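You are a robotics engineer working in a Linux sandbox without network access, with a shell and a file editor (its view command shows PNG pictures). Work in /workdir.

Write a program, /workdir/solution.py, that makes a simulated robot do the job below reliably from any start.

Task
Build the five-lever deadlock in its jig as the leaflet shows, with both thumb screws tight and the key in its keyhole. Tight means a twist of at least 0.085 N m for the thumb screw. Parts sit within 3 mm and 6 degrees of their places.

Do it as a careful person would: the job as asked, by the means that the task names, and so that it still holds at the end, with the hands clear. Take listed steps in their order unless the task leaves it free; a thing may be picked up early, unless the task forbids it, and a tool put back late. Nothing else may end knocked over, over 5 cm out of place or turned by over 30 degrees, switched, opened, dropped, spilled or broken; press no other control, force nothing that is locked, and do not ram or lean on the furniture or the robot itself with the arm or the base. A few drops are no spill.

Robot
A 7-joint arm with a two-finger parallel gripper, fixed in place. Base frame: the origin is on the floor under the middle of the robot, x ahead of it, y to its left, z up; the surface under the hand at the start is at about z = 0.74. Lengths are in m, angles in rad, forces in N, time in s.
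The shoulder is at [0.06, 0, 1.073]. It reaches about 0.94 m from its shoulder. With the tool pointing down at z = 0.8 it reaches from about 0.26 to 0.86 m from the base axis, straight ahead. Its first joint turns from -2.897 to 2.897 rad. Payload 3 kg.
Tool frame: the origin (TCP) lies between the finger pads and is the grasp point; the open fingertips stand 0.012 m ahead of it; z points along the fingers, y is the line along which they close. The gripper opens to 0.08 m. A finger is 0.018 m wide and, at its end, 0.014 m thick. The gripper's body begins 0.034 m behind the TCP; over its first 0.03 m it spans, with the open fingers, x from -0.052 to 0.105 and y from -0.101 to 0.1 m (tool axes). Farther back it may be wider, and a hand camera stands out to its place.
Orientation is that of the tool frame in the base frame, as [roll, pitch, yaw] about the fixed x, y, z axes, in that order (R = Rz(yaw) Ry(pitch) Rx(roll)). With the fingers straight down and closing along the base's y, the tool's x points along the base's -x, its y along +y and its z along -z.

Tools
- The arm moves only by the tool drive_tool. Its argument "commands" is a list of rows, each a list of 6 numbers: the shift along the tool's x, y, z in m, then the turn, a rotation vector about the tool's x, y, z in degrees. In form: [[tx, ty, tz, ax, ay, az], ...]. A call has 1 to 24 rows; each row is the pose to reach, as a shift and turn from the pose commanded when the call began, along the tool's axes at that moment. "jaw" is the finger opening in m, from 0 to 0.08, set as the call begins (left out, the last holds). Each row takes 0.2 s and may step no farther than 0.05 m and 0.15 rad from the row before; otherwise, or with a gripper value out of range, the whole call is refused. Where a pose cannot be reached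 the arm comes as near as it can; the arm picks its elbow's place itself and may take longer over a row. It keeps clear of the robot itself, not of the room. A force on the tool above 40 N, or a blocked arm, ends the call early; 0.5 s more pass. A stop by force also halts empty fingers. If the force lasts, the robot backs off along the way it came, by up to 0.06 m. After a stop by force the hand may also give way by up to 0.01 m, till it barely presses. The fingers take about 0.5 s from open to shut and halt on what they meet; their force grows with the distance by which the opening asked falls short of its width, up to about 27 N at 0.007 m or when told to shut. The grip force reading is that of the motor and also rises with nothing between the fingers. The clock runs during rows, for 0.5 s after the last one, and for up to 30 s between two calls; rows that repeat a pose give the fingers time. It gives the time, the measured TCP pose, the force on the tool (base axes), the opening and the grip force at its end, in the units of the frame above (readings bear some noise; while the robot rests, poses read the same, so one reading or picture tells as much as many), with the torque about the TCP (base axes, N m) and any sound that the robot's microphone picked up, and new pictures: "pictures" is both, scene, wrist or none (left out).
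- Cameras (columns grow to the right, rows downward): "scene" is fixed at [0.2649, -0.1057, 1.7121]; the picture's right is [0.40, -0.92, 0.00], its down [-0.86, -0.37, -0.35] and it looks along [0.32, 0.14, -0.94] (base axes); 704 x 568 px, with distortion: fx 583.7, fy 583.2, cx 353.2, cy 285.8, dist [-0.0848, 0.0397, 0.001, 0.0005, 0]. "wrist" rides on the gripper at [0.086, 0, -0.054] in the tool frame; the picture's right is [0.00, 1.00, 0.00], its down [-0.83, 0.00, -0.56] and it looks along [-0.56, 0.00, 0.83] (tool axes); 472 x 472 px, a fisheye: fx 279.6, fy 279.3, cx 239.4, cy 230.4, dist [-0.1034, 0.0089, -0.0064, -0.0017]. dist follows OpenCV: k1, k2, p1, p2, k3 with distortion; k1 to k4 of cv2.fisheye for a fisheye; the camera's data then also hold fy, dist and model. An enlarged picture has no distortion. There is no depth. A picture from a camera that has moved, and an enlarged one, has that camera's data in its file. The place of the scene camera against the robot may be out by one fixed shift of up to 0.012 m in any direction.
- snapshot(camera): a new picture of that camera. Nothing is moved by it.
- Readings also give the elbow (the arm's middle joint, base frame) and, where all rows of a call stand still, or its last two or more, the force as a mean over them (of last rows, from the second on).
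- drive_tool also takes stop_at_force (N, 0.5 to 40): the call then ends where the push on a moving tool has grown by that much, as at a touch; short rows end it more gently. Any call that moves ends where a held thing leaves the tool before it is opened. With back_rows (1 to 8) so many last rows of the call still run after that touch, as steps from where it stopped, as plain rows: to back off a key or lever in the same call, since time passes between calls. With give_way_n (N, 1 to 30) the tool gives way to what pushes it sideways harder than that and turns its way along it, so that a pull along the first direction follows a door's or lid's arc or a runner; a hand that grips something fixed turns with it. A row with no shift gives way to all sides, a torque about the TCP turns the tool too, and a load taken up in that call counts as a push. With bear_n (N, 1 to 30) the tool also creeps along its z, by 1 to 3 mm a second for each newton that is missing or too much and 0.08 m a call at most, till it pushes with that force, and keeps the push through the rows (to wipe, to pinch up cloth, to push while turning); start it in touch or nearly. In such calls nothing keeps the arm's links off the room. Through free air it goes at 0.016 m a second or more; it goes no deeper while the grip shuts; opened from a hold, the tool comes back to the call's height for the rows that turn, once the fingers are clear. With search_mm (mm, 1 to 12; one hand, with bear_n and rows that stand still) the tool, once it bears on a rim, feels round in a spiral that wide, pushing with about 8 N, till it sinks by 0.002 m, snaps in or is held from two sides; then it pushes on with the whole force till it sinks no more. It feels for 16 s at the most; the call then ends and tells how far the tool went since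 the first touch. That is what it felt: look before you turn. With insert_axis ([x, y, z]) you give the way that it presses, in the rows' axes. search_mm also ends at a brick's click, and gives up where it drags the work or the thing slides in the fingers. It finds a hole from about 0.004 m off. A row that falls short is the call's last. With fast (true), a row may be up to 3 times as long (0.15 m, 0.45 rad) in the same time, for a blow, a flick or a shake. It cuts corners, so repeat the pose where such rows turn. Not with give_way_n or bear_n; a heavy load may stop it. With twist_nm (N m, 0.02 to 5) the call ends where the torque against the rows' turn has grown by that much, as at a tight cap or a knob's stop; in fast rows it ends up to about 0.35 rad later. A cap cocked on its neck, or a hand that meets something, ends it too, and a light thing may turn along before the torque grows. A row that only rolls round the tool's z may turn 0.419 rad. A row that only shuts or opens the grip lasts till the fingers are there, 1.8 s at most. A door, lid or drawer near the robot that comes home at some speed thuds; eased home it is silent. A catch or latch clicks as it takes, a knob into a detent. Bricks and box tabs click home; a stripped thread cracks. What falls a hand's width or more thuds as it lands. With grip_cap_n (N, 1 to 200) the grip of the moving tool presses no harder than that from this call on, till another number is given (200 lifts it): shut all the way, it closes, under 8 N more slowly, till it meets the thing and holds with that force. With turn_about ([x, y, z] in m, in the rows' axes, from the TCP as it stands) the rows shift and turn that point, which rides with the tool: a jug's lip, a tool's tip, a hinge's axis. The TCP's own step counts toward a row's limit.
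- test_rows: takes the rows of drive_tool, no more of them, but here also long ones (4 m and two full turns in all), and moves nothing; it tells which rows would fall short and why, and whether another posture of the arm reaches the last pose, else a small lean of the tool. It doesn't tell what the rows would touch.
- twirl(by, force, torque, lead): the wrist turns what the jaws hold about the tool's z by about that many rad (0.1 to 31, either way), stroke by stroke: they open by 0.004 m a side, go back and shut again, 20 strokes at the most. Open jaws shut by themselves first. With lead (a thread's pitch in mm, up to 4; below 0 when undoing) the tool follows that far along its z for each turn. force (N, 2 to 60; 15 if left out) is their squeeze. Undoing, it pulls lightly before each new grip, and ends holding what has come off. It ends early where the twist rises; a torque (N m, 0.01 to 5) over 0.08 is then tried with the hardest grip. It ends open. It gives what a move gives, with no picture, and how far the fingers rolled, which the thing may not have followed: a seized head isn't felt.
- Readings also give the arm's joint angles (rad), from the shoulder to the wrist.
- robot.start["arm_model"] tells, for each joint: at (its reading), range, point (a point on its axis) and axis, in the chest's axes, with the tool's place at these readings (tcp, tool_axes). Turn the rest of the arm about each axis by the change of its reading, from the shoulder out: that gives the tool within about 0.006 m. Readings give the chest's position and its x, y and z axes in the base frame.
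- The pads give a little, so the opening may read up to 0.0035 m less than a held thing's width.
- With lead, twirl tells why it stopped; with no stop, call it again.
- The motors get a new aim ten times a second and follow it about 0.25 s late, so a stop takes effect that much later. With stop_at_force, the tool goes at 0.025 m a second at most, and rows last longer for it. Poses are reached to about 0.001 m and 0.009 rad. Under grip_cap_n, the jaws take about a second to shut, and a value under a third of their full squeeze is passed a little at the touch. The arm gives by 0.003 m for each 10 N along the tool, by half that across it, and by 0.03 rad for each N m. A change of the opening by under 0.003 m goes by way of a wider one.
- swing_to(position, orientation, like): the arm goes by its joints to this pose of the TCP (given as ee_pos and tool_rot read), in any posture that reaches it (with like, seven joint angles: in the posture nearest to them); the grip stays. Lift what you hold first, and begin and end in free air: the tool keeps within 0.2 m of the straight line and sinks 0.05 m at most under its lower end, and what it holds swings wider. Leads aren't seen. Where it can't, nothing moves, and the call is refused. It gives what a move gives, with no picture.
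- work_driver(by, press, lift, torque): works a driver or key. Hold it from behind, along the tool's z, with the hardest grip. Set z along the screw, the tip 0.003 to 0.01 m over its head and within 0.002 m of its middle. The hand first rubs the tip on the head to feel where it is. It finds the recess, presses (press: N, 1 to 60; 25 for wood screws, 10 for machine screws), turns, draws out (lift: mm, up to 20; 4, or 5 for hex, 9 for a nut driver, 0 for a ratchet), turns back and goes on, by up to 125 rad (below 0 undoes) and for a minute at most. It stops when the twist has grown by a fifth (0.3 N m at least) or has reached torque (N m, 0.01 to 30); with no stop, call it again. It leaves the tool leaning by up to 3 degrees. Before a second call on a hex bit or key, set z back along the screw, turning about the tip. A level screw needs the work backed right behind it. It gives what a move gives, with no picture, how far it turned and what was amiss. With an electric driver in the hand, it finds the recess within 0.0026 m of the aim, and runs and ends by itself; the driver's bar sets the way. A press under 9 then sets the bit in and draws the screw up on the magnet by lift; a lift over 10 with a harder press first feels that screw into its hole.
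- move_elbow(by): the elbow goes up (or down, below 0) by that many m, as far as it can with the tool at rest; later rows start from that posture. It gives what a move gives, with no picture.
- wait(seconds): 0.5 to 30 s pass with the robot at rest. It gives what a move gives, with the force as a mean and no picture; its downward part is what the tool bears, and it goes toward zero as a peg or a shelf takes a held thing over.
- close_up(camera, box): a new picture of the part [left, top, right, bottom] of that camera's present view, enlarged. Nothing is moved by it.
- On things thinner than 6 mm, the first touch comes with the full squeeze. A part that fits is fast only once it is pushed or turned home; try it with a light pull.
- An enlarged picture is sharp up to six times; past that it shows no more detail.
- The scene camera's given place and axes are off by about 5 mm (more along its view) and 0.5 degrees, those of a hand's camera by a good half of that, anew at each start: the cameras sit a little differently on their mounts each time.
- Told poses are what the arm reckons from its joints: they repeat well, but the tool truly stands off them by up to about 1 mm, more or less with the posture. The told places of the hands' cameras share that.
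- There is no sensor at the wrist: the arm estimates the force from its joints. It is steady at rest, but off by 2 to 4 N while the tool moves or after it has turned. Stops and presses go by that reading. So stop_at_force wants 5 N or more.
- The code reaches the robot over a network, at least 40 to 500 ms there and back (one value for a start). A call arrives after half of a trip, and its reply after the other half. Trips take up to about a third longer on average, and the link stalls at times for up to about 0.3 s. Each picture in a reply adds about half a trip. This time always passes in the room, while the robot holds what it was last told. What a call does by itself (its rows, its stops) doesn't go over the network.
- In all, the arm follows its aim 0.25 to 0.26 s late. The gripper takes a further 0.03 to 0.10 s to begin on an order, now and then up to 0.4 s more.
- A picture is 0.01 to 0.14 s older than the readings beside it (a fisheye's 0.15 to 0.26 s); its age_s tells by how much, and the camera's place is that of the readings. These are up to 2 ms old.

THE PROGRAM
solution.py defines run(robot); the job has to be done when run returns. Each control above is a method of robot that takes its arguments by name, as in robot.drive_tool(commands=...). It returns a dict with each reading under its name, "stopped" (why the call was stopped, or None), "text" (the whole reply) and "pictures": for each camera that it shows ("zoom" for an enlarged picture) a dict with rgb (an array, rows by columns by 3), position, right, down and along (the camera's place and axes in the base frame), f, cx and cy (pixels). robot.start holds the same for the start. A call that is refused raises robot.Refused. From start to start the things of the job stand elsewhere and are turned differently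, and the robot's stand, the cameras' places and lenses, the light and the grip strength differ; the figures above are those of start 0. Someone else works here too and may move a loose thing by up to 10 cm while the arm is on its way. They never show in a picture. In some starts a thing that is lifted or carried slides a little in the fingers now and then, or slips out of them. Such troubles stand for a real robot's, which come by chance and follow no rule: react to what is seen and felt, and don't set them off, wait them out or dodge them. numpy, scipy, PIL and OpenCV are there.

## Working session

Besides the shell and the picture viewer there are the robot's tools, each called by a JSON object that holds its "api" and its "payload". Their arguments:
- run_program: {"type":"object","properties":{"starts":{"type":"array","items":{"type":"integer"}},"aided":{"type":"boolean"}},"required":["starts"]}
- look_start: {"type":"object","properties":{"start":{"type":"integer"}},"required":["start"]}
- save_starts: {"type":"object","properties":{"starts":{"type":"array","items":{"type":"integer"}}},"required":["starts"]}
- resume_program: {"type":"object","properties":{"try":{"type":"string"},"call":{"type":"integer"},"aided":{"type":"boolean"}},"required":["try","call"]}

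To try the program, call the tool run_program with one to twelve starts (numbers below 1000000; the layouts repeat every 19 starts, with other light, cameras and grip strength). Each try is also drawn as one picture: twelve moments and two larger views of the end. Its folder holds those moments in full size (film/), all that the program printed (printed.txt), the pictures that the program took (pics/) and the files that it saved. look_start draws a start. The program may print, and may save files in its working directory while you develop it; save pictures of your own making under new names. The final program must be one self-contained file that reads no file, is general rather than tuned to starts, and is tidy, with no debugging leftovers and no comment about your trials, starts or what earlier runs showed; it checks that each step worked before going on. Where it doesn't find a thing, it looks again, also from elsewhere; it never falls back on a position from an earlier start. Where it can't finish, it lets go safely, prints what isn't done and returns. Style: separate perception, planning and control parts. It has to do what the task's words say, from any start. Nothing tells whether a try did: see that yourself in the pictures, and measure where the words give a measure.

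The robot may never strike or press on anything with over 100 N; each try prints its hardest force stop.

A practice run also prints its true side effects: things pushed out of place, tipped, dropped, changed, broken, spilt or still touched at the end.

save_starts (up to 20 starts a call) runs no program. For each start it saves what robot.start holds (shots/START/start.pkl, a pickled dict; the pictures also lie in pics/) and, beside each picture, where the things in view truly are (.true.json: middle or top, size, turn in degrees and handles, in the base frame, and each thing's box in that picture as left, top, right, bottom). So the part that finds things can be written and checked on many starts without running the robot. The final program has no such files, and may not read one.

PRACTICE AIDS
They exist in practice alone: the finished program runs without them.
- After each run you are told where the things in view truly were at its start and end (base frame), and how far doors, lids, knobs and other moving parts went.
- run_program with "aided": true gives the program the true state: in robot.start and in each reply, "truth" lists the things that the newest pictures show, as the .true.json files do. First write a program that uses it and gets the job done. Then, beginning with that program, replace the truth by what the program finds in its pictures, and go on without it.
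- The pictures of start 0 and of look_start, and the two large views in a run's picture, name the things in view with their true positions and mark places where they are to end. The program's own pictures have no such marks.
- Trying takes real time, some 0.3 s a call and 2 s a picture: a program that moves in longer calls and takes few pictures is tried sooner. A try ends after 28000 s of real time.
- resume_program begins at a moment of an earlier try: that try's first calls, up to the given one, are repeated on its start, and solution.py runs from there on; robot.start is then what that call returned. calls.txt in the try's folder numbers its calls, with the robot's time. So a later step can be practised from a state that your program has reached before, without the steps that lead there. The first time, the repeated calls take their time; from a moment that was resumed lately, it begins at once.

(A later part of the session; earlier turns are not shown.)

```bash
cd /workdir && cat src/a_head.py src/b_shapes.py
```

```text
"""Builds the five-lever deadlock in its jig.

The file has five parts: geometry, the shapes of the things, perception,
planning and control, followed by the job that ties them together.
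Lengths are in mm and poses are 4 x 4 matrices; only Arm speaks in metres.
"""
from collections import Counter
from contextlib import suppress
from dataclasses import dataclass
from functools import cached_property, lru_cache
from itertools import product

import cv2
import numpy as np
from scipy.spatial.transform import Rotation

# =============================================================================
# Geometry
# =============================================================================

EX, EY, EZ = np.eye(3)


def unit(v):
    return v / np.maximum(np.linalg.norm(v, axis=-1, keepdims=True), 1e-12)


def dot(a, b):
    return np.einsum("...i,...i->...", a, b)


def frame(rotation, position=(0, 0, 0)):
    pose = np.eye(4)
    pose[:3, :3], pose[:3, 3] = rotation, position
    return pose


def shift(x=0.0, y=0.0, z=0.0):
    return frame(np.eye(3), (x, y, z))


def turn(axis, degrees):
    return frame(cv2.Rodrigues(np.asarray(axis, float) * np.radians(degrees))[0])


def inverse(pose):
    return frame(pose[:3, :3].T, -pose[:3, :3].T @ pose[:3, 3])


def apply(pose, points):
    return np.asarray(points) @ pose[:3, :3].T + pose[:3, 3]


def nudged(pose, step):
    """The pose shifted by step[:3] and turned about its own origin by step[3:]."""
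    rotation = cv2.Rodrigues(np.array(step[3:], float))[0]
    return frame(rotation @ pose[:3, :3], pose[:3, 3] + step[:3])


def step_between(start, end):
    """The step for which nudged(start, step) is end."""
    rotation = Rotation.from_matrix(end[:3, :3] @ start[:3, :3].T)
    return np.r_[end[:3, 3] - start[:3, 3], rotation.as_rotvec()]


def separation(a, b):
    """How far two poses are apart, in mm and in degrees."""
    step = step_between(a, b)
    return np.linalg.norm(step[:3]), np.degrees(np.linalg.norm(step[3:]))


def angle(a, b):
    return np.degrees(np.arccos(np.clip(dot(unit(a), unit(b)), -1, 1)))


def heading(v):
    return np.degrees(np.arctan2(v[1], v[0]))


def wrap(degrees):
    return (degrees + 180) % 360 - 180


def swing(a, b):
    """The smallest turn that brings direction a onto direction b."""
    axis = np.cross(a, b)
    if np.linalg.norm(axis) < 1e-6:
        axis = np.cross(a, EX if abs(a[0]) < 0.7 else EY)
    return turn(unit(axis), angle(a, b))


def near_box(points, corners, margin):
    return ((points > corners.min(0) - margin) & (points < corners.max(0) + margin)).all(1)


def circle(x, y, diameter, corners=24):
    t = np.arange(corners) * 2 * np.pi / corners
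    return np.c_[x + diameter / 2 * np.cos(t), y + diameter / 2 * np.sin(t)]


def rectangle(x0, x1, y0, y1, radius=0.0):
    """Anticlockwise from the corner (x1, y1); a rounded corner has two facets."""
    corners = [(x1 - radius, y1 - radius), (x0 + radius, y1 - radius),
               (x0 + radius, y0 + radius), (x1 - radius, y0 + radius)]
    if not radius:
        return corners
    return [(x + radius * np.cos(t), y + radius * np.sin(t))
            for k, (x, y) in enumerate(corners) for t in np.radians(90 * k + np.array([0, 45, 90]))]


class Prism:
    """An outline with holes, drawn out from z0 to z1; top is the outline at z1 if it tapers."""

    BORDER = 4.0

    def __init__(self, outline, z0, z1, material, holes=(), top=None, pose=np.eye(4)):
        self.z0, self.z1, self.material, self.pose = z0, z1, material, pose
        self.to_local = inverse(pose)
        self.rings = []
        for k, ring in enumerate([outline, *holes]):
            low = np.array(ring, float)
            high = np.array(top, float) if top is not None and k == 0 else low
            if (cv2.contourArea(low.astype("f4"), oriented=True) > 0) != (k == 0):
                low, high = low[::-1], high[::-1]
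            self.rings.append((low, high))

    @cached_property
    def _field(self):
        """Signed distance to the outline on a grid, with the grid's corner and pitch."""
        rings = [(low + high) / 2 for low, high in self.rings]
        corner = rings[0].min(0) - self.BORDER
        extent = rings[0].max(0) + self.BORDER - corner
        pitch = max(0.08, extent.max() / 900)
        mask = np.zeros((np.ceil(extent / pitch).astype(int) + 1)[::-1], np.uint8)
        cv2.fillPoly(mask, [np.round((r - corner) / pitch).astype(np.int32) for r in rings], 1)
        outside, inside = (cv2.distanceTransform(m, cv2.DIST_L2, 5) for m in (1 - mask, mask))
        return (outside - np.maximum(inside - 1, 0)) * pitch, corner, pitch

    def _outline_distance(self, xy):
        grid, corner, pitch = self._field
        cell = (xy - corner) / pitch + 0.5
        column = np.clip(cell[..., 0], 0, grid.shape[1] - 1)
        row = np.clip(cell[..., 1], 0, grid.shape[0] - 1)
        beyond = np.hypot(cell[..., 0] - column, cell[..., 1] - row) * pitch
        return grid[row.astype(int), column.astype(int)] + beyond

    def distance(self, points):
        local = apply(self.to_local, points)
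        across = self._outline_distance(local[..., :2])
        along = np.maximum(self.z0 - local[..., 2], local[..., 2] - self.z1)
        return np.where((across > 0) & (along > 0), np.hypot(across, along), np.maximum(across, along))

    def hides(self, points, eye, margin=0.0):
        """Which of the points this prism hides from the eye."""
        grid, corner, pitch = self._field
        start = apply(self.to_local, points)
        ray = apply(self.to_local, eye) - start + 1e-9
        low = np.r_[corner + self.BORDER, self.z0] - margin
        high = np.r_[corner + np.array(grid.shape[::-1]) * pitch - self.BORDER, self.z1] + margin
        a, b = (low - start) / ray, (high - start) / ray
        enter = np.maximum(np.minimum(a, b).max(1), 0)
        leave = np.minimum(np.maximum(a, b).min(1), 1)
        hidden = leave > enter
        if hidden.any():
            t = np.linspace(enter[hidden], leave[hidden], 16, axis=1)[..., None]
            path = start[hidden, None, :2] + t * ray[hidden, None, :2]
            hidden[hidden] = self._outline_distance(path).min(1) < margin
        return hidden

    def edges(self):
        """Rows of start, end and the normals of the two faces that meet there."""
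        rows = []
        for low, high in self.rings:
            low, high = np.c_[low, np.full(len(low), self.z0)], np.c_[high, np.full(len(low), self.z1)]
            side = unit(np.cross(np.roll(low, -1, 0) - low, high - low))
            up = np.tile(EZ, (len(low), 1))
            rows.append(np.stack([high, np.roll(high, -1, 0), up, side], 1))
            if self.z1 - self.z0 > 0.5:
                rows.append(np.stack([low, np.roll(low, -1, 0), -up, side], 1))
                rows.append(np.stack([low, high, np.roll(side, 1, 0), side], 1))
        rows = np.concatenate(rows) @ self.pose[:3, :3].T
        rows[:, :2] += self.pose[:3, 3]
        return rows

    @cached_property
    def corners(self):
        return np.unique(self.edges()[:, 0].round(2), axis=0)

    def skin(self, spacing):
        """Points spread over the faces, and the normals there."""
        outline = self.rings[0][1]
        counts = np.ceil(np.ptp(outline, axis=0) / spacing).astype(int)
        axes = [np.linspace(a, b, 2 * n + 1)[1::2] for a, b, n in zip(outline.min(0), outline.max(0), counts)]
        flat = np.stack(np.meshgrid(*axes), -1).reshape(-1, 2)
        flat = flat[self._outline_distance(flat) < -0.3]
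        rows = [(*xy, z, 0, 0, sign) for z, sign in ((self.z0, -1), (self.z1, 1)) for xy in flat]
        levels = np.linspace(0, 1, 2 * int(np.ceil((self.z1 - self.z0 - 0.5) / spacing)) + 1)[1::2]
        for (low, high), level in product(self.rings, levels):
            ring = low + level * (high - low)
            run = np.roll(ring, -1, 0) - ring
            ends = np.cumsum(np.linalg.norm(run, axis=1))
            for s in np.arange(spacing / 2, ends[-1], spacing):
                k = np.searchsorted(ends, s)
                way = unit(run[k])
                xy = ring[k] + run[k] - way * (ends[k] - s)
                rows.append((*xy, self.z0 + level * (self.z1 - self.z0), way[1], -way[0], 0))
        rows = np.array(rows, float).reshape(-1, 6)
        return apply(self.pose, rows[:, :3]), rows[:, 3:] @ self.pose[:3, :3].T


def block(x0, x1, y0, y1, z0, z1, material="plain"):
    return Prism(rectangle(x0, x1, y0, y1), z0, z1, material)


def rod(x, y, diameter, z0, z1, material, top=None, bore=None):
    return Prism(circle(x, y, diameter), z0, z1, material,
                 holes=[circle(x, y, bore)] if bore else (), top=circle(x, y, top) if top else None)


class Table:
    """Equally long arrays, one row for each sample; indexing picks rows."""

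    def __init__(self, **columns):
        self.__dict__.update(columns)

    def __getitem__(self, rows):
        return Table(**{name: column[rows] for name, column in self.__dict__.items()})

    def __len__(self):
        return len(self.point)

    def thinned(self, most):
        return self if len(self) <= most else self[np.linspace(0, len(self) - 1, most).astype(int)]


class Shape:
    """A rigid thing made of prisms."""

    def __init__(self, *prisms, spacing=1.0):
        self.prisms, self.spacing = prisms, spacing

    def distance(self, points, enough):
        near = [(prism, points[near_box(points, prism.corners, enough)]) for prism in self.prisms if len(points)]
        return min([enough, *[prism.distance(some).min() for prism, some in near if len(some)]])

    def hides(self, points, eye, margin=0.0):
        hidden = np.zeros(len(points), bool)
        for prism in self.prisms:
            if prism.z1 - prism.z0 > 0.5:
                hidden |= prism.hides(points, eye, margin)
        return hidden

    @cached_property
    def corners(self):
        return np.concatenate([prism.corners for prism in self.prisms])

    @cached_property
    def middle(self):
        return (self.corners.min(0) + self.corners.max(0)) / 2

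    @cached_property
    def radius(self):
        return np.linalg.norm(self.corners - self.middle, axis=1).max()

    @cached_property
    def hull(self):
        """Points that stand for the whole surface in tests for room."""
        return np.concatenate([self.corners, self.edges.point[::3], self.skin.point[::2]])

    def _buried(self, points, owner):
        return np.any([(prism.distance(points) < 0) & (owner != k) for k, prism in enumerate(self.prisms)], axis=0)

    @cached_property
    def edges(self):
        """Samples along the edges. normals: of the two faces; ways: where these faces lead."""
        rows = [prism.edges() for prism in self.prisms]
        owner = np.concatenate([np.full(len(r), k) for k, r in enumerate(rows)])
        rows = np.concatenate(rows)
        length = np.linalg.norm(rows[:, 1] - rows[:, 0], axis=1)
        count = np.maximum(np.round(length / self.spacing), 1).astype(int)
        source = np.repeat(np.arange(len(rows)), count)
        share = np.concatenate([(np.arange(n) + 0.5) / n for n in count])
        start, end, first, second = rows[source].transpose(1, 0, 2)
        owner = owner[source]
        point, tangent = start + share[:, None] * (end - start), unit(end - start)
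        sharp = dot(first, second) < 0.64
        printed = np.array([p.z1 - p.z0 <= 0.5 for p in self.prisms])[owner]
        covered = [self._buried(point + 0.35 * unit(way), owner) & ~printed
                   for way in (first - second, second - first, first + second)]
        filled = np.sum(covered, axis=0)
        hollow = sharp & (filled == 2) & covered[2]
        first = np.where((hollow & covered[0])[:, None], -first, first)
        second = np.where((hollow & covered[1])[:, None], -second, second)
        normals = np.stack([first, second], 1)
        ways = np.cross(tangent[:, None], normals)
        ways *= (np.sign(dot(ways, normals[:, ::-1])) * np.where(hollow, 1, -1)[:, None])[..., None]
        normals[printed, 1] = normals[printed, 0]
        material = np.array([p.material for p in self.prisms])[owner]
        samples = Table(point=point, tangent=tangent, normals=normals, ways=ways, sharp=sharp, material=material)
        return samples[np.where(sharp, (filled == 0) | hollow, ~covered[2])]

    @cached_property
    def skin(self):
        """Samples on the faces that lie open."""
        parts = [prism.skin(2.5 * self.spacing) for prism in self.prisms]
        owner = np.concatenate([np.full(len(p), k) for k, (p, _) in enumerate(parts)])
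        point, normal = (np.concatenate(column) for column in zip(*parts))
        material = np.array([p.material for p in self.prisms])[owner]
        covered = self._buried(point + 0.02 * normal, owner) | self._buried(point + 0.3 * normal, owner)
        return Table(point=point, normal=normal, material=material)[~covered]

    def edges_seen_from(self, eye, most):
        """The edge samples that show from there; way points into the face that shows best."""
        edges = self.edges
        facing = dot(edges.normals, unit(eye - edges.point)[:, None])
        shown = np.where(edges.sharp, facing.max(1) > 0.05, facing[:, 0] * facing[:, 1] < 0)
        rows = np.flatnonzero(shown & (edges.material != "plain"))
        rows = rows[np.linspace(0, len(rows) - 1, min(len(rows), most * 3 // 2)).astype(int)]
        edges, facing = edges[rows], facing[rows]
        outward = unit(edges.normals.sum(1))
        best = edges.ways[np.arange(len(rows)), facing.argmax(1)]
        edges.way = np.where(edges.sharp[:, None], best, -outward)
        edges.lifted = edges.point + 0.3 * outward
        edges.rim = facing.min(1) < 0
        return edges[~self.hides(edges.lifted, eye)]

    def skin_seen_from(self, eye, most):
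        facing = dot(self.skin.normal, unit(eye - self.skin.point)) > 0.25
        skin = self.skin[facing & (self.skin.material != "plain")].thinned(most * 3 // 2)
        return skin[~self.hides(skin.point + 0.3 * skin.normal, eye)]


@dataclass(eq=False, frozen=True)
class Thing:
    """A shape at a pose."""

    shape: Shape
    pose: np.ndarray

    @property
    def middle(self):
        return apply(self.pose, self.shape.middle)

    @property
    def bottom(self):
        return self.box[0][2]

    @property
    def tilt(self):
        return angle(self.pose[:3, 2], EZ)

    @cached_property
    def box(self):
        corners = apply(self.pose, self.shape.corners)
        return corners.min(0), corners.max(0)

    def distance(self, points, enough):
        """How near the points come to this thing, counted up to enough."""
        local = apply(inverse(self.pose), points)
        return self.shape.distance(local[near_box(local, self.shape.corners, enough)], enough)

    def clearance(self, other, enough):
        """The same for the surface of another thing."""
        if np.max([self.box[0] - other.box[1], other.box[0] - self.box[1]]) > enough:
            return enough
        return self.distance(apply(other.pose, other.shape.hull), enough)

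    def hides(self, points, eye, margin):
        back = inverse(self.pose)
        return self.shape.hides(apply(back, points), apply(back, eye), margin)


# =============================================================================
# Shapes
# =============================================================================

ALONG_X = frame([[0, 0, 1], [1, 0, 0], [0, 1, 0]])    # outline in (y, z), drawn out along x
ALONG_Y = frame([[1, 0, 0], [0, 0, -1], [0, 1, 0]])   # outline in (x, z), drawn out along -y

# Places in the case, whose origin is the middle of its underside.
WALL_TOP, FLOOR_TOP, PIN_TOP = 21.0, 2.5, 26.0
PIVOT, DOWEL, KEYHOLE = (-26.0, 6.0), (41.0, 22.5), (0.0, -17.5)
SCREW_HOLES = (-41.0, 22.0), (41.0, -21.0)
TAIL_THICKNESS, LEVER_THICKNESS = 3.0, 2.4


def walls(half_length):
    """The outline of the walls of case or keep, with the bolt's gap toward +x."""
    inner = half_length - 2.5
    return np.array([(half_length, 16.7), *rectangle(-half_length, half_length, -30, 30, 2.6),
                     (half_length, -4.7), (inner, -4.7), *rectangle(-inner, inner, -27.5, 27.5)[::-1],
                     (inner, 16.7)])


def pin(x, y, diameter, foot, top, point):
    return rod(x, y, diameter, foot, top - 3.1, "steel"), rod(x, y, diameter, top - 3.1, top, "steel", top=point)


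def lever(colour, belly, depth, neck):
    """belly: half lengths of the cut in the lever's side; neck: where the gate's two pockets join."""
    cut = [(26 - belly[0], -12), (26 - belly[1], 0.65 * depth - 12), (26, depth - 12),
           (26 + belly[1], 0.65 * depth - 12), (26 + belly[0], -12)]
    spring = [(29.2, 12), (49.05, 14.95), (48.9, 16.2), (22, 12.45), (22, 12)]
    outline = [(50, 12), *spring, *LEVER_NOSE, *cut, (50, -12)]
    gate = [(25, -2.75), (30.5, -2.75), (30.5, neck - 1.95), (35.25, neck - 1.95), (35.25, -2.75), (40.75, -2.75),
            (40.75, 5.15), (35.25, 5.15), (35.25, neck + 1.95), (30.5, neck + 1.95), (30.5, 5.15), (25, 5.15)]
    return Shape(Prism(outline, 0, LEVER_THICKNESS, "brass", [circle(0, 0, 6.35), gate]),
                 Prism(rectangle(5.5, 20, -10, 10, 2.2), LEVER_THICKNESS, LEVER_THICKNESS + 0.1, colour),
                 spacing=0.7)


LEVER_NOSE = [(6, 12), *circle(0, 0, 16, 12)[4:9], (6, -12)]
LEVERS = {"red": lever("red", (7.85, 5.3), 2.7, 1.02), "white": lever("white", (4.0, 1.6), 0.8, -0.4),
          "blue": lever("blue", (10.85, 6.2), 4.45, 2.4), "black": lever("black", (6.2, 4.6), 1.8, 0.31),
          "green": lever("green", (9.3, 5.8), 3.5, 1.68)}
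SPACER = Shape(Prism([(50, 12), *LEVER_NOSE, (50, -12)], 0, LEVER_THICKNESS, "steel",
                     [circle(0, 0, 6.4), circle(38, 0, 5.4)]), spacing=0.7)
CASE = Shape(Prism(rectangle(-50, 50, -30, 30, 2.6), 0, FLOOR_TOP, "black", [circle(*KEYHOLE, 7.2)]),
             Prism(walls(50), FLOOR_TOP, WALL_TOP, "black"),
             *[rod(x, y, 10, FLOOR_TOP, 20.8, "black", bore=5.4) for x, y in SCREW_HOLES],
             *pin(*PIVOT, 5.6, FLOOR_TOP, PIN_TOP, 3), *pin(*DOWEL, 5.6, FLOOR_TOP, PIN_TOP, 3))
KEEP = Shape(Prism(rectangle(-11, 11, -30, 30, 2.6), 0, FLOOR_TOP, "black"),
             Prism(walls(11) * (-1, 1), FLOOR_TOP, WALL_TOP, "black"))
BOLT = Shape(Prism([(15, 10), *rectangle(-50, 50, -10, 10, 1.5)[3:9], (-21.5, -10), (-20, -6), (-12, -6),
                    (-10.4, -10), (15, -10)], 0, TAIL_THICKNESS, "brass", [rectangle(-45.25, -34, -3.25, 3.25)]),
             block(15, 50, -10, 10, 0, 15.5, "brass"), *pin(-4, 0, 4, TAIL_THICKNESS, 17.6, 2))
COVER = Shape(Prism(rectangle(-50, 50, -30, 30, 2.5), 0, 2, "steel",
                    [*[circle(x, y, 5.8) for x, y in SCREW_HOLES], circle(*PIVOT, 6.4), circle(*DOWEL, 6.4),
                     [*np.roll(circle(*KEYHOLE, 7), 4, 0)[:21], (-1.9, -26.9), (1.9, -26.9)]]))
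SCREW = Shape(rod(0, 0, 3.3, 0, 0.9, "brass", top=5), rod(0, 0, 5, 0.9, 11, "brass"),
              rod(0, 0, 14, 11, 21, "brass"), spacing=0.5)
KEY = Shape(rod(0, 0, 6, 0, 48, "chrome"), rod(0, 0, 8.8, 25, 27.6, "chrome"),
            block(-1.4, 1.4, -8.5, 0, 2.3, 18.3, "chrome"),
            Prism(circle(0, 60, 26, 32), -2, 2, "chrome", [circle(0, 60, 13)], pose=ALONG_X), spacing=0.7)

# The work station. Its origin is where the case sits in the jig; x points to the keep, y to the leaflet.
BENCH_HEIGHT = 740.0
BENCH_TOP, TRAY_TOP, RAIL_TOP, REST_TOP = -10.0, -2.0, 5.0, 8.0
TRAY_SPANS, TRAY_FRONT, REST_HALF_WIDTH = ((-247.5, -84.5), (113.0, 276.0)), -86.0, 5.35
KEY_HOLDER = (239.0, 130.0)
SCREW_HOLDERS = (143.7, 127.0), (185.7, 127.0)
LEVER_RESTS = list(product((155.6, 231.6), (-42, 20, 82)))
RAILS = [block(*bounds, 0, RAIL_TOP) for bounds in ((-54, 82, 31, 34), (-54, 82, -34, -31), (-54, -51, -31, 31),
                                                    (79, 82, -31, 31), (51, 55, -31, -7), (51, 55, 19, 31))]
JIG = Shape(block(-68.7, 96.7, -51.8, 51.8, BENCH_TOP, 0, "slate"), block(-17.07, 45.07, 38.4, 47.5, 0.3, 0.4, "white"),
            *[rod(x, y, 7.1, 0, 0.3, "steel") for x in (-62.1, 90.1) for y in (-45, 45)], *RAILS)
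TRAYS = Shape(*[block(*span, TRAY_FRONT, 150, BENCH_TOP, TRAY_TOP, "wood") for span in TRAY_SPANS],
              block(-221.5, -146, 88.5, 117.5, TRAY_TOP, REST_TOP, "black"),
              *[block(x - 20, x + 20, y - REST_HALF_WIDTH, y + REST_HALF_WIDTH, TRAY_TOP, REST_TOP, "black")
                for x, y in LEVER_RESTS],
              *[rod(x, y, 13, TRAY_TOP, 9.6, "black", bore=6) for x, y in SCREW_HOLDERS],
              Prism(rectangle(230, 248, 115, 139), TRAY_TOP, 18, "black", [rectangle(235, 243, 120, 134)]),
              spacing=3)
STATION = Shape(*JIG.prisms[:2], *TRAYS.prisms[:2], spacing=3)
BENCH = Shape(block(-800, 800, -350, 500, -90, BENCH_TOP))
TENT = np.array([(0, 0), (192, 0), (150, 262)])
LEAFLET = Shape(Prism(TENT, -210, 210, "paper", pose=ALONG_X), spacing=8)
NEIGHBOURS = Shape(block(-600, -284, -62, 105, BENCH_TOP, 0), block(-600, -305, -45, 70, 0, 35),
                   block(-420, -355, 45, 67, 0, 66),
                   block(308, 600, -225, -65, BENCH_TOP, 18), block(390, 600, -225, -65, 0, 43),
                   Prism(TENT + (190, BENCH_TOP), -750, -310, "plain", pose=ALONG_X),
                   Prism(TENT + (28, BENCH_TOP), 340.5, 750, "plain", pose=ALONG_X))

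# The hand, in the tool frame.
FINGERTIP, PAD_HALF_WIDTH = 12.0, 8.8
PALM = Shape(Prism([(-20, -36), (20, -36), (32, -95), (32, -130), (-32, -130), (-32, -95)], -101, 101, "plain",
                   pose=ALONG_Y))
HAND = Shape(*PALM.prisms, block(-52, -20, -17, 17, -80, -34), block(66, 105, -15, 15, -80, -37),
             block(20, 80, -6, 6, -102, -62), rod(0, 0, 92, -300, -100, "plain"), spacing=3)
WRIST = Shape(rod(0, 0, 120, -60, 60, "plain"), spacing=6)
OPEN_PADS = Shape(*[block(-8.77, 8.77, *sorted((side * inner, side * outer)), top, end, material) for side in (1, -1)
                    for inner, outer, top, end, material in ((41, 42, -5.9, 9.45, "plain"),
                                                             (42, 49.8, -5.9, 9.45, "black"),
                                                             (48.5, 54.5, -7, -5.9, "plain"))], spacing=0.3)


@lru_cache(maxsize=None)
def fingers(gap):
    pad = np.array([(0, FINGERTIP), (14.5, FINGERTIP), (14.5, -6), (0, -6)])
    shank = np.array([(8, 1), (14.5, 1), (27, -20), (27, -36), (14, -36)])
    return Shape(*[Prism((profile + (gap / 2, 0)) * (side, 1), -half, half, "plain", pose=ALONG_X)
                   for profile, half in ((pad, PAD_HALF_WIDTH), (shank, 10)) for side in (1, -1)], spacing=0.8)


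@dataclass(eq=False)
class Pinch:
    """A way to hold a part: the pads close along axis on point, and their tips reach depth below it.

    tilts turn the hand about that axis, skews put one finger lower than the other.
    Only a final pinch leaves room to put the part in the lock.
    """

    point: tuple
    axis: np.ndarray
    width: float
    depth: float
    tilts: tuple = (0,)
    skews: tuple = (0,)
    final: bool = True


@dataclass(eq=False)
class Part:
    """A part of the lock. attitudes are the ways it usually lies about, tumbles those after a fall.

    seat is its pose in the built lock. It meets its guides by entry above that, and may be let go by fall above it.
    """

    name: str
    shape: Shape
    seat: np.ndarray
    entry: float
    fall: float
    attitudes: list
    tumbles: list
    pinches: list

    @property
    def round(self):
        return self.shape is SCREW


def turns(axis, *degrees):
    return [turn(axis, d) for d in degrees]


def tilts(most, step):
    return tuple(range(-most, most + 1, step))


def plate(name, shape, layer):
    height = FLOOR_TOP + TAIL_THICKNESS + layer * LEVER_THICKNESS
    return Part(
        name, shape, shift(*PIVOT, height), PIN_TOP - height, PIN_TOP - 1.4 - height,
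        turns(EX, 0, 35, -35), turns(EY, 30, -30) + turns(EX, 75, -75, *[180] * (shape is not SPACER)),
        [*[Pinch((x, 0, 1.2), EY, 24, depth, tilts(24, 4)) for depth in (2.7, 1.5) for x in (13, 10)],
         *[Pinch((21, 0, 1.2), EX, 58, depth, ANY_TILT, final=False) for depth in (7, 5, 3, 1.5)],
         *[Pinch((21, y / 2, 1.2), unit((58, y, 0)), 59.2, depth, ANY_TILT, final=False)
           for depth in (4, 1.5) for y in (-12, 12)],
         *[Pinch((21, y, 1.2), turn(EZ, yaw)[:3, 0], 58.4, depth, tilts(180, 15), final=False)
           for depth in (4, 1.5) for side in (1, -1)
           for y, yaw in side * np.array([(5, 0), (1, 12), (4.5, 25), (7, 23), (3, 31)])],
         *[Pinch((10, 0, 1.2), EY, 24, depth, ANY_TILT, final=False) for depth in (7, 5, 1.5)],
         *[Pinch((x, 0, 1.2), EY, 24, 1.5, tilts(40, 5), tilts(30, 5), False) for x in (13, 42)],
         Pinch((21, 0, 1.2), EX, 58, 1.5, tilts(40, 5), tilts(15, 3), False)])


ANY_TILT = tilts(180, 5)
UPRIGHT = turns(EX, 0)
LOCK_CASE = Part(
    "lock case", CASE, shift(), RAIL_TOP, 2, UPRIGHT, turns(EX, 25, -25),
    [Pinch((x, 0, 15), EY, 60, 7, tilts(30, 10)) for x in (0, 18, -18)])
BOLT_KEEP = Part(
    "bolt keep", KEEP, shift(67), RAIL_TOP, 2, UPRIGHT, turns(EY, 90, -90, 180),
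    [Pinch((0, 0, 15), EY, 60, 7, tilts(30, 10)), Pinch((0, 0, 10.5), EY, 60, 5, ANY_TILT, final=False),
     Pinch((0, -17, 15), EX, 22, 7, tilts(30, 10), final=False)])
DEAD_BOLT = Part(
    "dead bolt", BOLT, shift(16, PIVOT[1], FLOOR_TOP), PIN_TOP - FLOOR_TOP, 12.5,
    turns(EX, 0, 35, -35), turns(EX, 90, -90, 180),
    [Pinch((39.5, 0, 13), EY, 20, 3, tilts(10, 5)),
     *[Pinch((x, 0, 8), axis, width, 2, tilts(180, 10), tilts(20, 10), False)
       for axis, width in ((EY, 20), (EZ, 15.5)) for x in (24, 40)],
     *[Pinch((-4, 0, 11), axis[:3, 0], 4, 4, tilts(40, 10), final=False) for axis in turns(EZ, *range(0, 180, 15))]])
STACK = [plate(f"{colour} lever", shape, layer) for layer, (colour, shape) in enumerate(LEVERS.items())]
SPACER_PLATE = plate("spacer plate", SPACER, len(STACK))
COVER_PLATE = Part(
    "cover plate", COVER, shift(z=WALL_TOP), PIN_TOP - WALL_TOP, 3.4, UPRIGHT, turns(EX, 25, -25),
    [*[Pinch((x, 0, 1), EY, 60, depth, tilts(15, 5)) for depth in (2.6, 3.2, 1.3) for x in (0, 12, -12)],
     *[Pinch((x, 0, 1), EY, 60, depth, tilts(45, 5), tilts(8, 2), False)
       for x in (0, 20, -20, 40, -40) for depth in (4.5, 3, 1.3)]])
THUMB_SCREWS = [Part(
    f"thumb screw {k + 1}", SCREW, shift(*hole, WALL_TOP - 9), 11, 8.5, turns(EX, 0, 90, 180), [],
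    [Pinch((0, 0, 17), EY, 14, 5), *[Pinch((0, 0, 18.5), EY, 14, depth, ANY_TILT) for depth in (6.3, 5, 4)],
     Pinch((0, 0, 14), EY, 14, 5, ANY_TILT, final=False)])
    for k, hole in enumerate(SCREW_HOLES)]
LEVER_KEY = Part(
    "key", KEY, shift(*KEYHOLE), WALL_TOP + 2, 3, UPRIGHT, turns(EY, 90, -90),
    [Pinch((0, 0, 64), EX, 4, 8, tilts(20, 5)), *[Pinch((0, 0, 60), EY, 26, depth, ANY_TILT) for depth in (5, 3)]])

LEAFLET_ORDER = [LOCK_CASE, BOLT_KEEP, DEAD_BOLT, *STACK, SPACER_PLATE, COVER_PLATE, *THUMB_SCREWS, LEVER_KEY]
EASIEST_TO_SEE_FIRST = [LOCK_CASE, COVER_PLATE, *STACK[::2], *STACK[1::2], DEAD_BOLT, SPACER_PLATE, BOLT_KEEP,
                        *THUMB_SCREWS, LEVER_KEY]
```

```bash
cd /workdir && cat src/c_see.py
```

```text
# =============================================================================
# Perception
# =============================================================================


def ramp(value, zero, one):
    return np.clip((value - zero) / (one - zero), 0, 1)


def sample(image, pixels):
    """The image read between its pixels; pixels has two axes before the last."""
    pixels = pixels.astype("f4")
    return cv2.remap(image, pixels[..., 0], pixels[..., 1], cv2.INTER_LINEAR, borderMode=cv2.BORDER_REPLICATE)


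def camera_pose(picture):
    axes = np.column_stack([picture["right"], picture["down"], picture["along"]])
    return frame(Rotation.from_matrix(axes).as_matrix(), 1000 * np.asarray(picture["position"]))


# Colours as multiples of the bench's: ranges of log(red / green), log(blue / green) and brightness.
COLOURS = {
    "bench": [((-0.04, 0.04), (-0.05, 0.05), (0.2, 9))],
    "wood": [((0.25, 0.45), (-0.36, -0.08), (0.2, 1.6))],
    "slate": [((-0.08, 0.045), (0.1, 0.27), (0.3, 1.4))],
    "brass": [((0.05, 0.7), (-9, -0.39), (0.15, 9)), ((0.05, 0.29), (-9, -0.04), (1.45, 9))],
    "steel": [((0.05, 0.18), (0.03, 0.19), (0.62, 9))],
    "paper": [((0.06, 0.2), (0.0, 0.19), (0.62, 9))],
    "chrome": [((0.04, 0.27), (-0.2, 0.14), (0.3, 9))],
    "white": [((0.06, 0.2), (0.0, 0.17), (0.95, 9))],
    "black": [((0.04, 0.22), (0.02, 0.25), (-1, 0.72)), ((-0.2, 0.22), (-0.12, 0.3), (-1, 0.24))],
    "red": [((0.65, 9), (-0.25, 0.3), (0.3, 9))],
    "green": [((-9, -0.2), (-0.7, -0.1), (0.3, 9))],
    "blue": [((-9, -0.2), (0.3, 9), (0.3, 9))],
}


def likeness(material, colour):
    """How much a colour, given as a multiple of the bench's, looks like the material (0 to 1)."""
    red, green, blue = np.moveaxis(np.log(colour + 0.05), -1, 0)
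    measures = (red - green, 0.03), (blue - green, 0.04), (colour.max(-1), 0.1)
    return np.max([np.min([ramp(np.minimum(value - low, high - value), -soft, soft)
                           for (value, soft), (low, high) in zip(measures, ranges)], axis=0)
                   for ranges in COLOURS[material]], axis=0)


def bench_colour(rgb):
    """The commonest green of a wide picture."""
    pixels = cv2.blur(np.asarray(rgb, "f4"), (5, 5))[::4, ::4].reshape(-1, 3) + 1
    tint = np.log(pixels[:, [0, 2]] / pixels[:, 1:2])
    green = tint.sum(1) <= min(-0.12, np.percentile(tint.sum(1), 50))
    if green.sum() < 50:
        return np.median(pixels, axis=0)
    counts, *bounds = np.histogram2d(*tint[green].T, 60, [(-0.7, 0.5)] * 2)
    peak = np.unravel_index(cv2.GaussianBlur(counts, (3, 3), 0).argmax(), counts.shape)
    mode = [bound[k] + 0.01 for bound, k in zip(bounds, peak)]
    return np.median(pixels[np.abs(tint - mode).max(1) < 0.04], axis=0)


class View:
    """An undistorted picture, where its camera and the tool stood, and the parts of the hand that were in the way."""

    def __init__(self, picture, pose, bench_colour=1.0, tool=None, hand=()):
        self.rgb = cv2.GaussianBlur(np.asarray(picture["rgb"], "f4"), (0, 0), 0.8)
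        self.focus, self.centre = picture["f"], np.array([picture["cx"], picture["cy"]]) - 0.5
        self.pose, self.bench_colour, self.tool, self.hand = pose, bench_colour, tool, hand

    @property
    def eye(self):
        return self.pose[:3, 3]

    @cached_property
    def colour(self):
        return (self.rgb / self.bench_colour).astype("f4")

    @cached_property
    def gradient(self):
        """Colour slopes along columns and rows, in multiples of what grain alone gives."""
        slopes = [cv2.Sobel(self.rgb, cv2.CV_32F, dx, 1 - dx, scale=1 / 8) for dx in (1, 0)]
        grain = np.percentile(np.linalg.norm(slopes[0][::3, ::3], axis=2), 35)
        floor = 0.25 + 1.6 * grain + 0.004 * self.rgb.mean(2, keepdims=True)
        return [(slope / floor).astype("f4") for slope in slopes]

    def project(self, points):
        local = apply(inverse(self.pose), points)
        return local[..., :2] / np.maximum(local[..., 2:], 1) * self.focus + self.centre

    def scale(self, points):
        """Pixels per mm at these points."""
        return self.focus / np.maximum(dot(points - self.eye, self.pose[:3, 2]), 1)

    def border(self, pixels):
        """How far inside the picture these pixels are."""
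        return np.minimum(pixels, np.array(self.rgb.shape[1::-1]) - 1 - pixels).min(-1)

    def without(self, things):
        """The picture's colours with the hand and these things painted over in the bench's colour."""
        colour = self.colour.copy()
        for thing in (*things, *self.hand):
            for prism in thing.shape.prisms:
                corners = np.clip(self.project(apply(thing.pose, prism.corners)), -2e4, 2e4)
                cv2.fillConvexPoly(colour, cv2.convexHull(corners.astype(np.int32)), (1, 1, 1))
        return colour

    def shows(self, points, others=()):
        """Which points are in the picture and hidden neither by the hand nor by the other things."""
        shown = self.border(self.project(points)) > 2
        for thing, margin in [*zip(self.hand, [1.0] * len(self.hand)), *zip(others, [0.0] * len(others))]:
            if shown.any():
                ahead = points[shown] + (0 if margin else 3) * unit(self.eye - points[shown])
                shown[shown] = ~thing.hides(ahead, self.eye, margin)
        return shown

    def agreement(self, materials, pixels):
        """The likeness of each row of pixels to the material of that row."""
        colours = sample(self.colour, pixels)
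        result = np.zeros(pixels.shape[:2])
        for material in set(materials):
            result[materials == material] = likeness(material, colours[materials == material])
        return result


class EdgeScan:
    """The picture edges found on short lines across the edges of a thing, up to reach mm to each side."""

    BINS = 81
    CAMERA_PLAY = 0.3

    def __init__(self, thing, views, others, reach, most):
        self.offsets = np.linspace(-reach, reach, self.BINS)
        self.views = views
        scans = [self._scan(thing, view, others, most) for view in views]
        self.sight = np.concatenate([np.full(len(scan[0]), k) for k, scan in enumerate(scans)])
        self.point, self.across, self.blur, self.nearest, self.weight = map(np.concatenate, zip(*scans))

    def __len__(self):
        return len(self.point)

    def _scan(self, thing, view, others, most):
        edges = thing.shape.edges_seen_from(apply(inverse(thing.pose), view.eye), most)
        edges = edges[view.shows(apply(thing.pose, edges.lifted), others)].thinned(most)
        point = apply(thing.pose, edges.point)
        if not len(point):
            return point, point, np.zeros(0), np.zeros((0, self.BINS)), np.zeros((0, self.BINS))
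        tangent, way = edges.tangent @ thing.pose[:3, :3].T, edges.way @ thing.pose[:3, :3].T
        across = unit(np.cross(tangent, point - view.eye))
        across *= np.where(dot(across, way) > 0, -1, 1)[:, None]
        line = view.project(point[:, None] + self.offsets[:, None] * across[:, None])
        along = unit(view.project(point + 0.05 * tangent) - view.project(point))[:, None]
        normal = along[..., ::-1] * (1, -1)
        normal *= np.sign(dot(normal, line[:, -1:] - line[:, :1]))[..., None]
        dx, dy = (sum(sample(slope, line + k * along) for k in (-1.5, 0, 1.5)) / 3 for slope in view.gradient)
        steep, askew = (np.linalg.norm(dx * d[..., :1] + dy * d[..., 1:], axis=2) for d in (normal, along))
        strength = np.maximum(steep - 1.5 * askew, 0) ** 2
        weight = 0.8 * strength / (1 + strength) + 0.2 * strength / (25 + strength)
        weight *= 0.35 + 0.65 * view.agreement(edges.material, line - 2.2 * normal)
        return point, across, np.maximum(0.25, 0.9 / view.scale(point)), *self._nearest_peaks(steep, weight)

    def _nearest_peaks(self, steep, weight):
        before, after = np.roll(steep, 1, 1), np.roll(steep, -1, 1)
        peak = (steep > before) & (steep >= after) & (weight > 0.2)
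        peak[:, [0, -1]] = False
        fraction = np.clip(0.5 * (before - after) / np.minimum(before - 2 * steep + after, -1e-6), -1, 1)
        place = self.offsets + fraction * (self.offsets[1] - self.offsets[0])
        bins = np.arange(self.BINS)
        left = np.maximum.accumulate(np.where(peak, bins, -1000), 1)
        right = np.minimum.accumulate(np.where(peak, bins, 1000)[:, ::-1], 1)[:, ::-1]
        chosen = np.clip(np.where(bins - left <= right - bins, left, right), 0, self.BINS - 1)
        return np.take_along_axis(place, chosen, 1), np.take_along_axis(weight * peak, chosen, 1)

    def slopes(self, anchor):
        """How far each sample moves across its edge for shifts and turns along the anchor's axes."""
        across = self.across @ anchor[:3, :3]
        return np.c_[across, np.cross(apply(inverse(anchor), self.point), across)]

    def camera_slopes(self):
        """The same for shifts and turns of each view's camera."""
        return [-self.slopes(view.pose) * (self.sight == k)[:, None] for k, view in enumerate(self.views)]

    def misses(self, moves):
        """For samples moved that far: the way to the nearest picture edge, and that edge's weight."""
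        bins = (moves - self.offsets[0]) / (self.offsets[1] - self.offsets[0]) + 0.5
        cells = np.clip(bins, 0, self.BINS - 1).astype(int) + self.BINS * np.arange(len(self))
        return self.nearest.ravel()[cells] - moves, self.weight.ravel()[cells]

    def support(self, moves):
        miss, weight = self.misses(moves)
        return weight * np.exp(-0.5 * (miss / np.maximum(self.blur, self.offsets[-1] / 10)) ** 2)

    def solve(self, slopes, state, starts, loose):
        """The change of the unknowns that fits best, and the share of the samples that bears it out.

        The unknowns are counted in standard deviations and now stand at state. The cameras of the
        first loose views may stand a little off their told places.
        """
        reach, unknowns = self.offsets[-1], len(state)
        slopes = np.hstack([slopes, *[self.CAMERA_PLAY * s[:, :2] for s in self.camera_slopes()[:loose]]])
        state = np.r_[state, np.zeros(2 * loose)]
        spread = np.minimum(1, 0.3 * reach / np.maximum(np.sqrt((slopes ** 2).mean(0)), 1e-9))
        change = np.random.default_rng(0).normal(size=(starts, len(state))) * spread
        change[0] = 0
        for share in np.geomspace(0.3, 0.06, 7):
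            moves = change @ slopes.T
            miss, weight = self.misses(moves)
            tolerance = np.maximum(self.blur, share * reach)
            weight = weight / (1 + (miss / tolerance) ** 2) ** 2 * 150 / (len(self) * tolerance ** 2)
            normal = (weight[:, None] * slopes.T) @ slopes + np.eye(len(state))
            change = np.linalg.solve(normal, ((weight * (miss + moves)) @ slopes - state)[..., None])[..., 0]
        support = self.support(change @ slopes.T).mean(1)
        best = np.argmax(support - 0.003 * ((state + change) ** 2).sum(1))
        return change[best, :unknowns], support[best]


def slack(shifts, turns):
    """Standard deviations of a pose, from three in mm and three in degrees."""
    return np.r_[shifts, np.radians(turns)]


def moved(pose, anchor, step):
    """The pose after a step along and about the anchor's axes."""
    return anchor @ nudged(np.eye(4), step) @ inverse(anchor) @ pose


@dataclass(eq=False, frozen=True)
class Sighting(Thing):
    """A fitted pose, with the shares of the shape's edges and faces that the pictures bear out."""

    edges: float = 0.0
    faces: float = 0.0

    @property
    def quality(self):
        return self.edges * ramp(self.faces, 0.1, 0.7)

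    def levelled(self):
        pose = shift(*self.middle) @ swing(self.pose[:3, 2], EZ) @ shift(*-self.middle) @ self.pose
        return Sighting(self.shape, pose, self.edges, self.faces)


def face_agreement(thing, views, others):
    """The share of the visible faces that has the right colour, for the material that does worst."""
    materials, values = [], []
    for view in views:
        skin = thing.shape.skin_seen_from(apply(inverse(thing.pose), view.eye), 150)
        skin = skin[view.shows(apply(thing.pose, skin.point), others)]
        if len(skin):
            materials += list(skin.material)
            values += list(view.agreement(skin.material, view.project(apply(thing.pose, skin.point))[:, None])[:, 0])
    materials, values = np.array(materials), np.array(values)
    return min((values[materials == m].mean() for m in set(materials) if np.mean(materials == m) > 0.1), default=0.0)


def fit(shape, pose, views, others, deviation, reach, anchor=None):
    """The pose near the given one at which the shape's edges lie on those of the pictures."""
    anchor = shift(*apply(pose, shape.middle)) if anchor is None else anchor
    state, thing = np.zeros(6), Thing(shape, pose)
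    loose = len(views) if np.ptp([view.eye for view in views], axis=0).max() > 1 else 0
    for length, starts in ((reach, 48), (max(reach / 2, 1.5), 16), (1.5, 4)):
        scan = EdgeScan(thing, views, others, length, 220)
        if len(scan) < 25:
            return Sighting(shape, pose)
        slopes = scan.slopes(anchor @ shift(*(state * deviation)[:3])) * deviation
        change, support = scan.solve(slopes, state, starts, loose)
        state += change
        thing = Thing(shape, moved(pose, anchor, state * deviation))
    return Sighting(shape, thing.pose, support, face_agreement(thing, views, others))


def best_of(sightings):
    return max(sightings, key=lambda sighting: sighting.quality, default=None)


def find_pads(views):
    """How far the open pads are seen to stand off the tool frame; None if they cannot be made out."""
    tool = views[0].tool
    found = best_of(fit(OPEN_PADS, tool @ shift(x, y), views, (), slack((4, 4, 4), (0.1, 0.1, 0.1)), 5, tool)
                    for x, y in product((0, -6, 6), (0, -3, 3, -6, 6)))
    return (inverse(tool) @ found.pose)[:3, 3] if found.quality > 0.45 else None


def find_jig(view, rough):
    """The jig's pose, from one that may be out by some centimetres."""
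    starts = [rough @ shift(x, y) for x, y in product((0, -11, 11, -22, 22), repeat=2)]
    return best_of(fit(JIG, start, [view], (), slack((6, 6, 2), (0.01, 0.01, 2)), 10) for start in starts).pose


def calibrate(jig_pose, views):
    """Fits the jig together with the correction that the hand camera's pose needs in all these views."""
    deviation = np.r_[slack((6, 6, 4), (0.1, 0.1, 2)), slack((2.5, 2.5, 5), (0.3, 0.3, 0.3))]
    state, jig, cameras = np.zeros(12), Thing(JIG, jig_pose), [view.pose for view in views]
    for reach, starts in ((9, 200), (6, 100), (3, 40), (1.5, 10), (1.5, 1)):
        scan = EdgeScan(jig, views, (), reach, 250)
        slopes = np.c_[scan.slopes(jig.pose), sum(scan.camera_slopes())] * deviation
        change, support = scan.solve(slopes, state, starts, 0)
        state += change
        jig = Thing(JIG, moved(jig_pose, jig_pose, (state * deviation)[:6]))
        correction = nudged(np.eye(4), (state * deviation)[6:])
        for view, camera in zip(views, cameras):
            view.pose = camera @ correction
    return Sighting(JIG, jig.pose, support, face_agreement(jig, views, ())), correction


class Chart:
    """What some views show of a level rectangle, as if seen from straight above."""

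    def __init__(self, views, plane, half_size, ignored=()):
        self.views, self.plane, self.half_size = views, plane, np.array(half_size, float)
        self.pictures = [view.without(ignored) for view in views]

    def colours(self, height, pitch):
        x, y = np.meshgrid(*[np.arange(-half, half, pitch) for half in self.half_size])
        points = apply(self.plane, np.stack([x, y, np.full_like(x, height)], -1))
        colours, best = np.ones(points.shape, "f4"), np.zeros(x.shape)
        for view, picture in zip(self.views, self.pictures):
            pixels = view.project(points)
            border = view.border(pixels)
            better = border > best
            colours[better], best[better] = sample(picture, pixels)[better], border[better]
        return colours

    def views_of(self, point, radius):
        """The view that shows this place best, and the next one if it shows enough of it."""
        margins = {view: view.border(view.project(point)) / view.scale(point) for view in self.views}
        best, *others = sorted(margins, key=margins.get, reverse=True)
        return [best] + [view for view in others if margins[view] > 0.7 * radius][:2]

    def guesses(self, shape, attitude, yaws, count):
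        """The poses in this attitude at which the shape's colours are met best."""
        pitch = np.clip(shape.radius / 24, 1.3, 6)
        skin = shape.skin_seen_from(1e4 * attitude[2, :3], 4000)
        points = apply(attitude, skin.point - shape.middle)
        lift = -apply(attitude, shape.corners - shape.middle)[:, 2].min()
        colours = self.colours(lift + points[:, 2].mean(), pitch)
        names, counts = np.unique(skin.material, return_counts=True)
        maps = {names[k]: likeness(names[k], colours).astype("f4")
                for k in np.argsort(-counts) if counts[k] > 0.1 * len(skin)}
        scores = np.array([self._match(maps, skin.material, apply(turn(EZ, yaw), points) / pitch) for yaw in yaws])
        poses = []
        while len(poses) < count and scores.max() > 0.2:
            k, row, column = np.unravel_index(scores.argmax(), scores.shape)
            place = np.array([column, row]) * pitch - self.half_size
            poses.append(self.plane @ shift(*place, lift) @ turn(EZ, yaws[k]) @ attitude @ shift(*-shape.middle))
            scores[abs(wrap(yaws - yaws[k])) < 50, max(row - 9, 0):row + 10, max(column - 9, 0):column + 10] = 0
        return poses

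    @staticmethod
    def _match(maps, materials, cells):
        """For each place: how well every material is met, while the main one ends at the outline."""
        half = int(np.abs(cells[:, :2]).max()) + 7
        columns, rows = np.round(cells[:, :2] + half).astype(int).T
        kernels = {name: np.zeros((2 * half + 1,) * 2, "f4") for name in maps}
        for name, kernel in kernels.items():
            np.add.at(kernel, (rows[materials == name], columns[materials == name]), 1 / np.sum(materials == name))
        gap = cv2.distanceTransform((sum(kernels.values()) == 0).astype(np.uint8), cv2.DIST_L2, 3)
        ring = (gap > 2.5) & (gap < 5.5)
        kernels[next(iter(maps))] -= 0.7 * ring / ring.sum()
        return np.min([cv2.filter2D(maps[name], -1, kernels[name], borderType=cv2.BORDER_CONSTANT)
                       for name in maps], axis=0)


def find_station(view):
    """The pose of the work station, by the jig between its two trays; None if it is not in the picture."""
    chart = Chart([view], shift(300, 0, BENCH_HEIGHT), (800, 1100))
    guesses = chart.guesses(STATION, np.eye(4), np.arange(0, 360, 5), 2)
    found = best_of(fit(STATION, pose, [view], (), slack((12, 12, 0.1), (0.01, 0.01, 3)), 25) for pose in guesses)
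    return found.pose if found and found.quality > 0.25 else None


def find_leaflet(views, station):
    """The leaflet stands somewhere behind the jig; it is found by the lower margin of its sheet."""
    chart = Chart(views, station @ shift(0, 230, BENCH_TOP), (480, 130))
    margin = Shape(block(-210, 210, 0, 20, 0, 1, "paper"), block(-210, 210, -15, 0, 0, 1, "bench"), spacing=2)
    guesses = chart.guesses(margin, np.eye(4), np.arange(-20, 21, 2), 2)
    found = max((fit(LEAFLET, pose, views, (), slack((15, 6, 0.1), (0.01, 0.01, 2)), 20) for pose in guesses),
                key=lambda sighting: sighting.edges, default=None)
    return found if found and found.edges > 0.3 else None


def along_ray(shape, pose, views, others):
    """The pose, slid along the first view's line of sight to where the other views agree with it best."""
    ray = unit(views[0].eye - apply(pose, shape.middle))
    slides = np.arange(-36, 37, 6)
    scores = np.array([face_agreement(Thing(shape, shift(*slide * ray) @ pose), views[1:], others) for slide in slides])
    best = np.flatnonzero(scores >= scores.max() - 0.05)
    return shift(*slides[best[len(best) // 2]] * ray) @ pose


def above_ground(thing, others, view):
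    """Falls from 1 to 0 as the thing lies deeper in the furniture than the view's uncertainty can explain."""
    depth = -min(other.clearance(thing, 0) for other in others if other.shape in (BENCH, JIG, TRAYS))
    doubt = (np.linalg.norm(view.eye - thing.middle) / 175) ** 2
    return ramp(depth, 5.5 * doubt, 2 * doubt)


def search(part, chart, others, hints=(), tumbled=False):
    """The most credible sighting, from the hinted poses and those that the chart suggests."""
    shape, loose = part.shape, slack((5, 5, 8), (7, 7, 8))

    def views_of(pose):
        return chart.views_of(apply(pose, shape.middle), shape.radius)

    def is_another_lever(sighting):
        rivals = [other for other in others if {shape, other.shape} <= {*LEVERS.values()}
                  and np.linalg.norm(other.middle - sighting.middle) < 12]
        return any(fit(rival.shape, rival.pose, views_of(rival.pose), (), loose, 7).quality > sighting.quality
                   for rival in rivals)

    def credit(sighting):
        if sighting.quality > 0.25 and is_another_lever(sighting):
            return 0
        borne = any(other.clearance(sighting, 5) < 5 for other in others)
        return sighting.quality * (above_ground(sighting, others, views_of(sighting.pose)[0]) if borne else 0.3)

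    found = [fit(shape, pose, views_of(pose), others, loose, 7) for pose in hints]
    for attitude in part.attitudes + (part.tumbles if tumbled else []):
        yaws = np.arange(0, 360, 360 if part.round and abs(attitude[2, 2]) > 0.99 else 12)
        for pose in chart.guesses(shape, attitude, yaws, 3):
            views = views_of(pose)
            sighting = fit(shape, pose, views[:1], others if len(views) == 1 else (), loose, 7)
            if len(views) == 1:
                found.append(sighting)
            elif sighting.quality > 0.25:
                found.append(fit(shape, along_ray(shape, sighting.pose, views, ()), views, others, loose, 7))
    return max([Sighting(shape, np.eye(4)), *found], key=credit)


def find_in_hand(held, view, others):
    """The held thing as the view shows it, in the tool frame.

    It can only slide and turn in the plane of the pads. One view tells little of a slide along
    its line of sight, so that is believed only if it comes with a slide across the line.
    """
    pose, pads = view.tool @ held.pose, view.tool @ shift(z=FINGERTIP - 2)
    sight = pads @ swing(EZ, apply(inverse(pads), view.eye) * (-1, 0, -1))
    snug = slack((2, 0.7, 1.5), (0.7, 4, 0.7))

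    def credit(sighting):
        across, _, along = abs(apply(inverse(sight) @ sighting.pose @ inverse(pose), pads[:3, 3]))
        return sighting.edges - 0.08 * max(along - 2 * across, 0) - 0.005 * across

    found = [fit(held.shape, pose, [view], others, slack((0.7, 0.7, 0.05), (0.5, 1.2, 0.7)), 2, sight),
             fit(held.shape, pose, [view], others, snug, 4, pads)]
    if max(map(credit, found)) < 0.5:
        starts = [pads @ shift(x) @ turn(EY, pitch) @ inverse(pads) @ pose
                  for x, pitch in product((0, -6, 6), (0, -10, 10, -24, 24))]
        found += [fit(held.shape, start, [view], others, 2 * snug, 6, pads) for start in starts]
    best = max(found, key=credit)
    return Sighting(held.shape, inverse(view.tool) @ best.pose, best.edges, best.faces)
```

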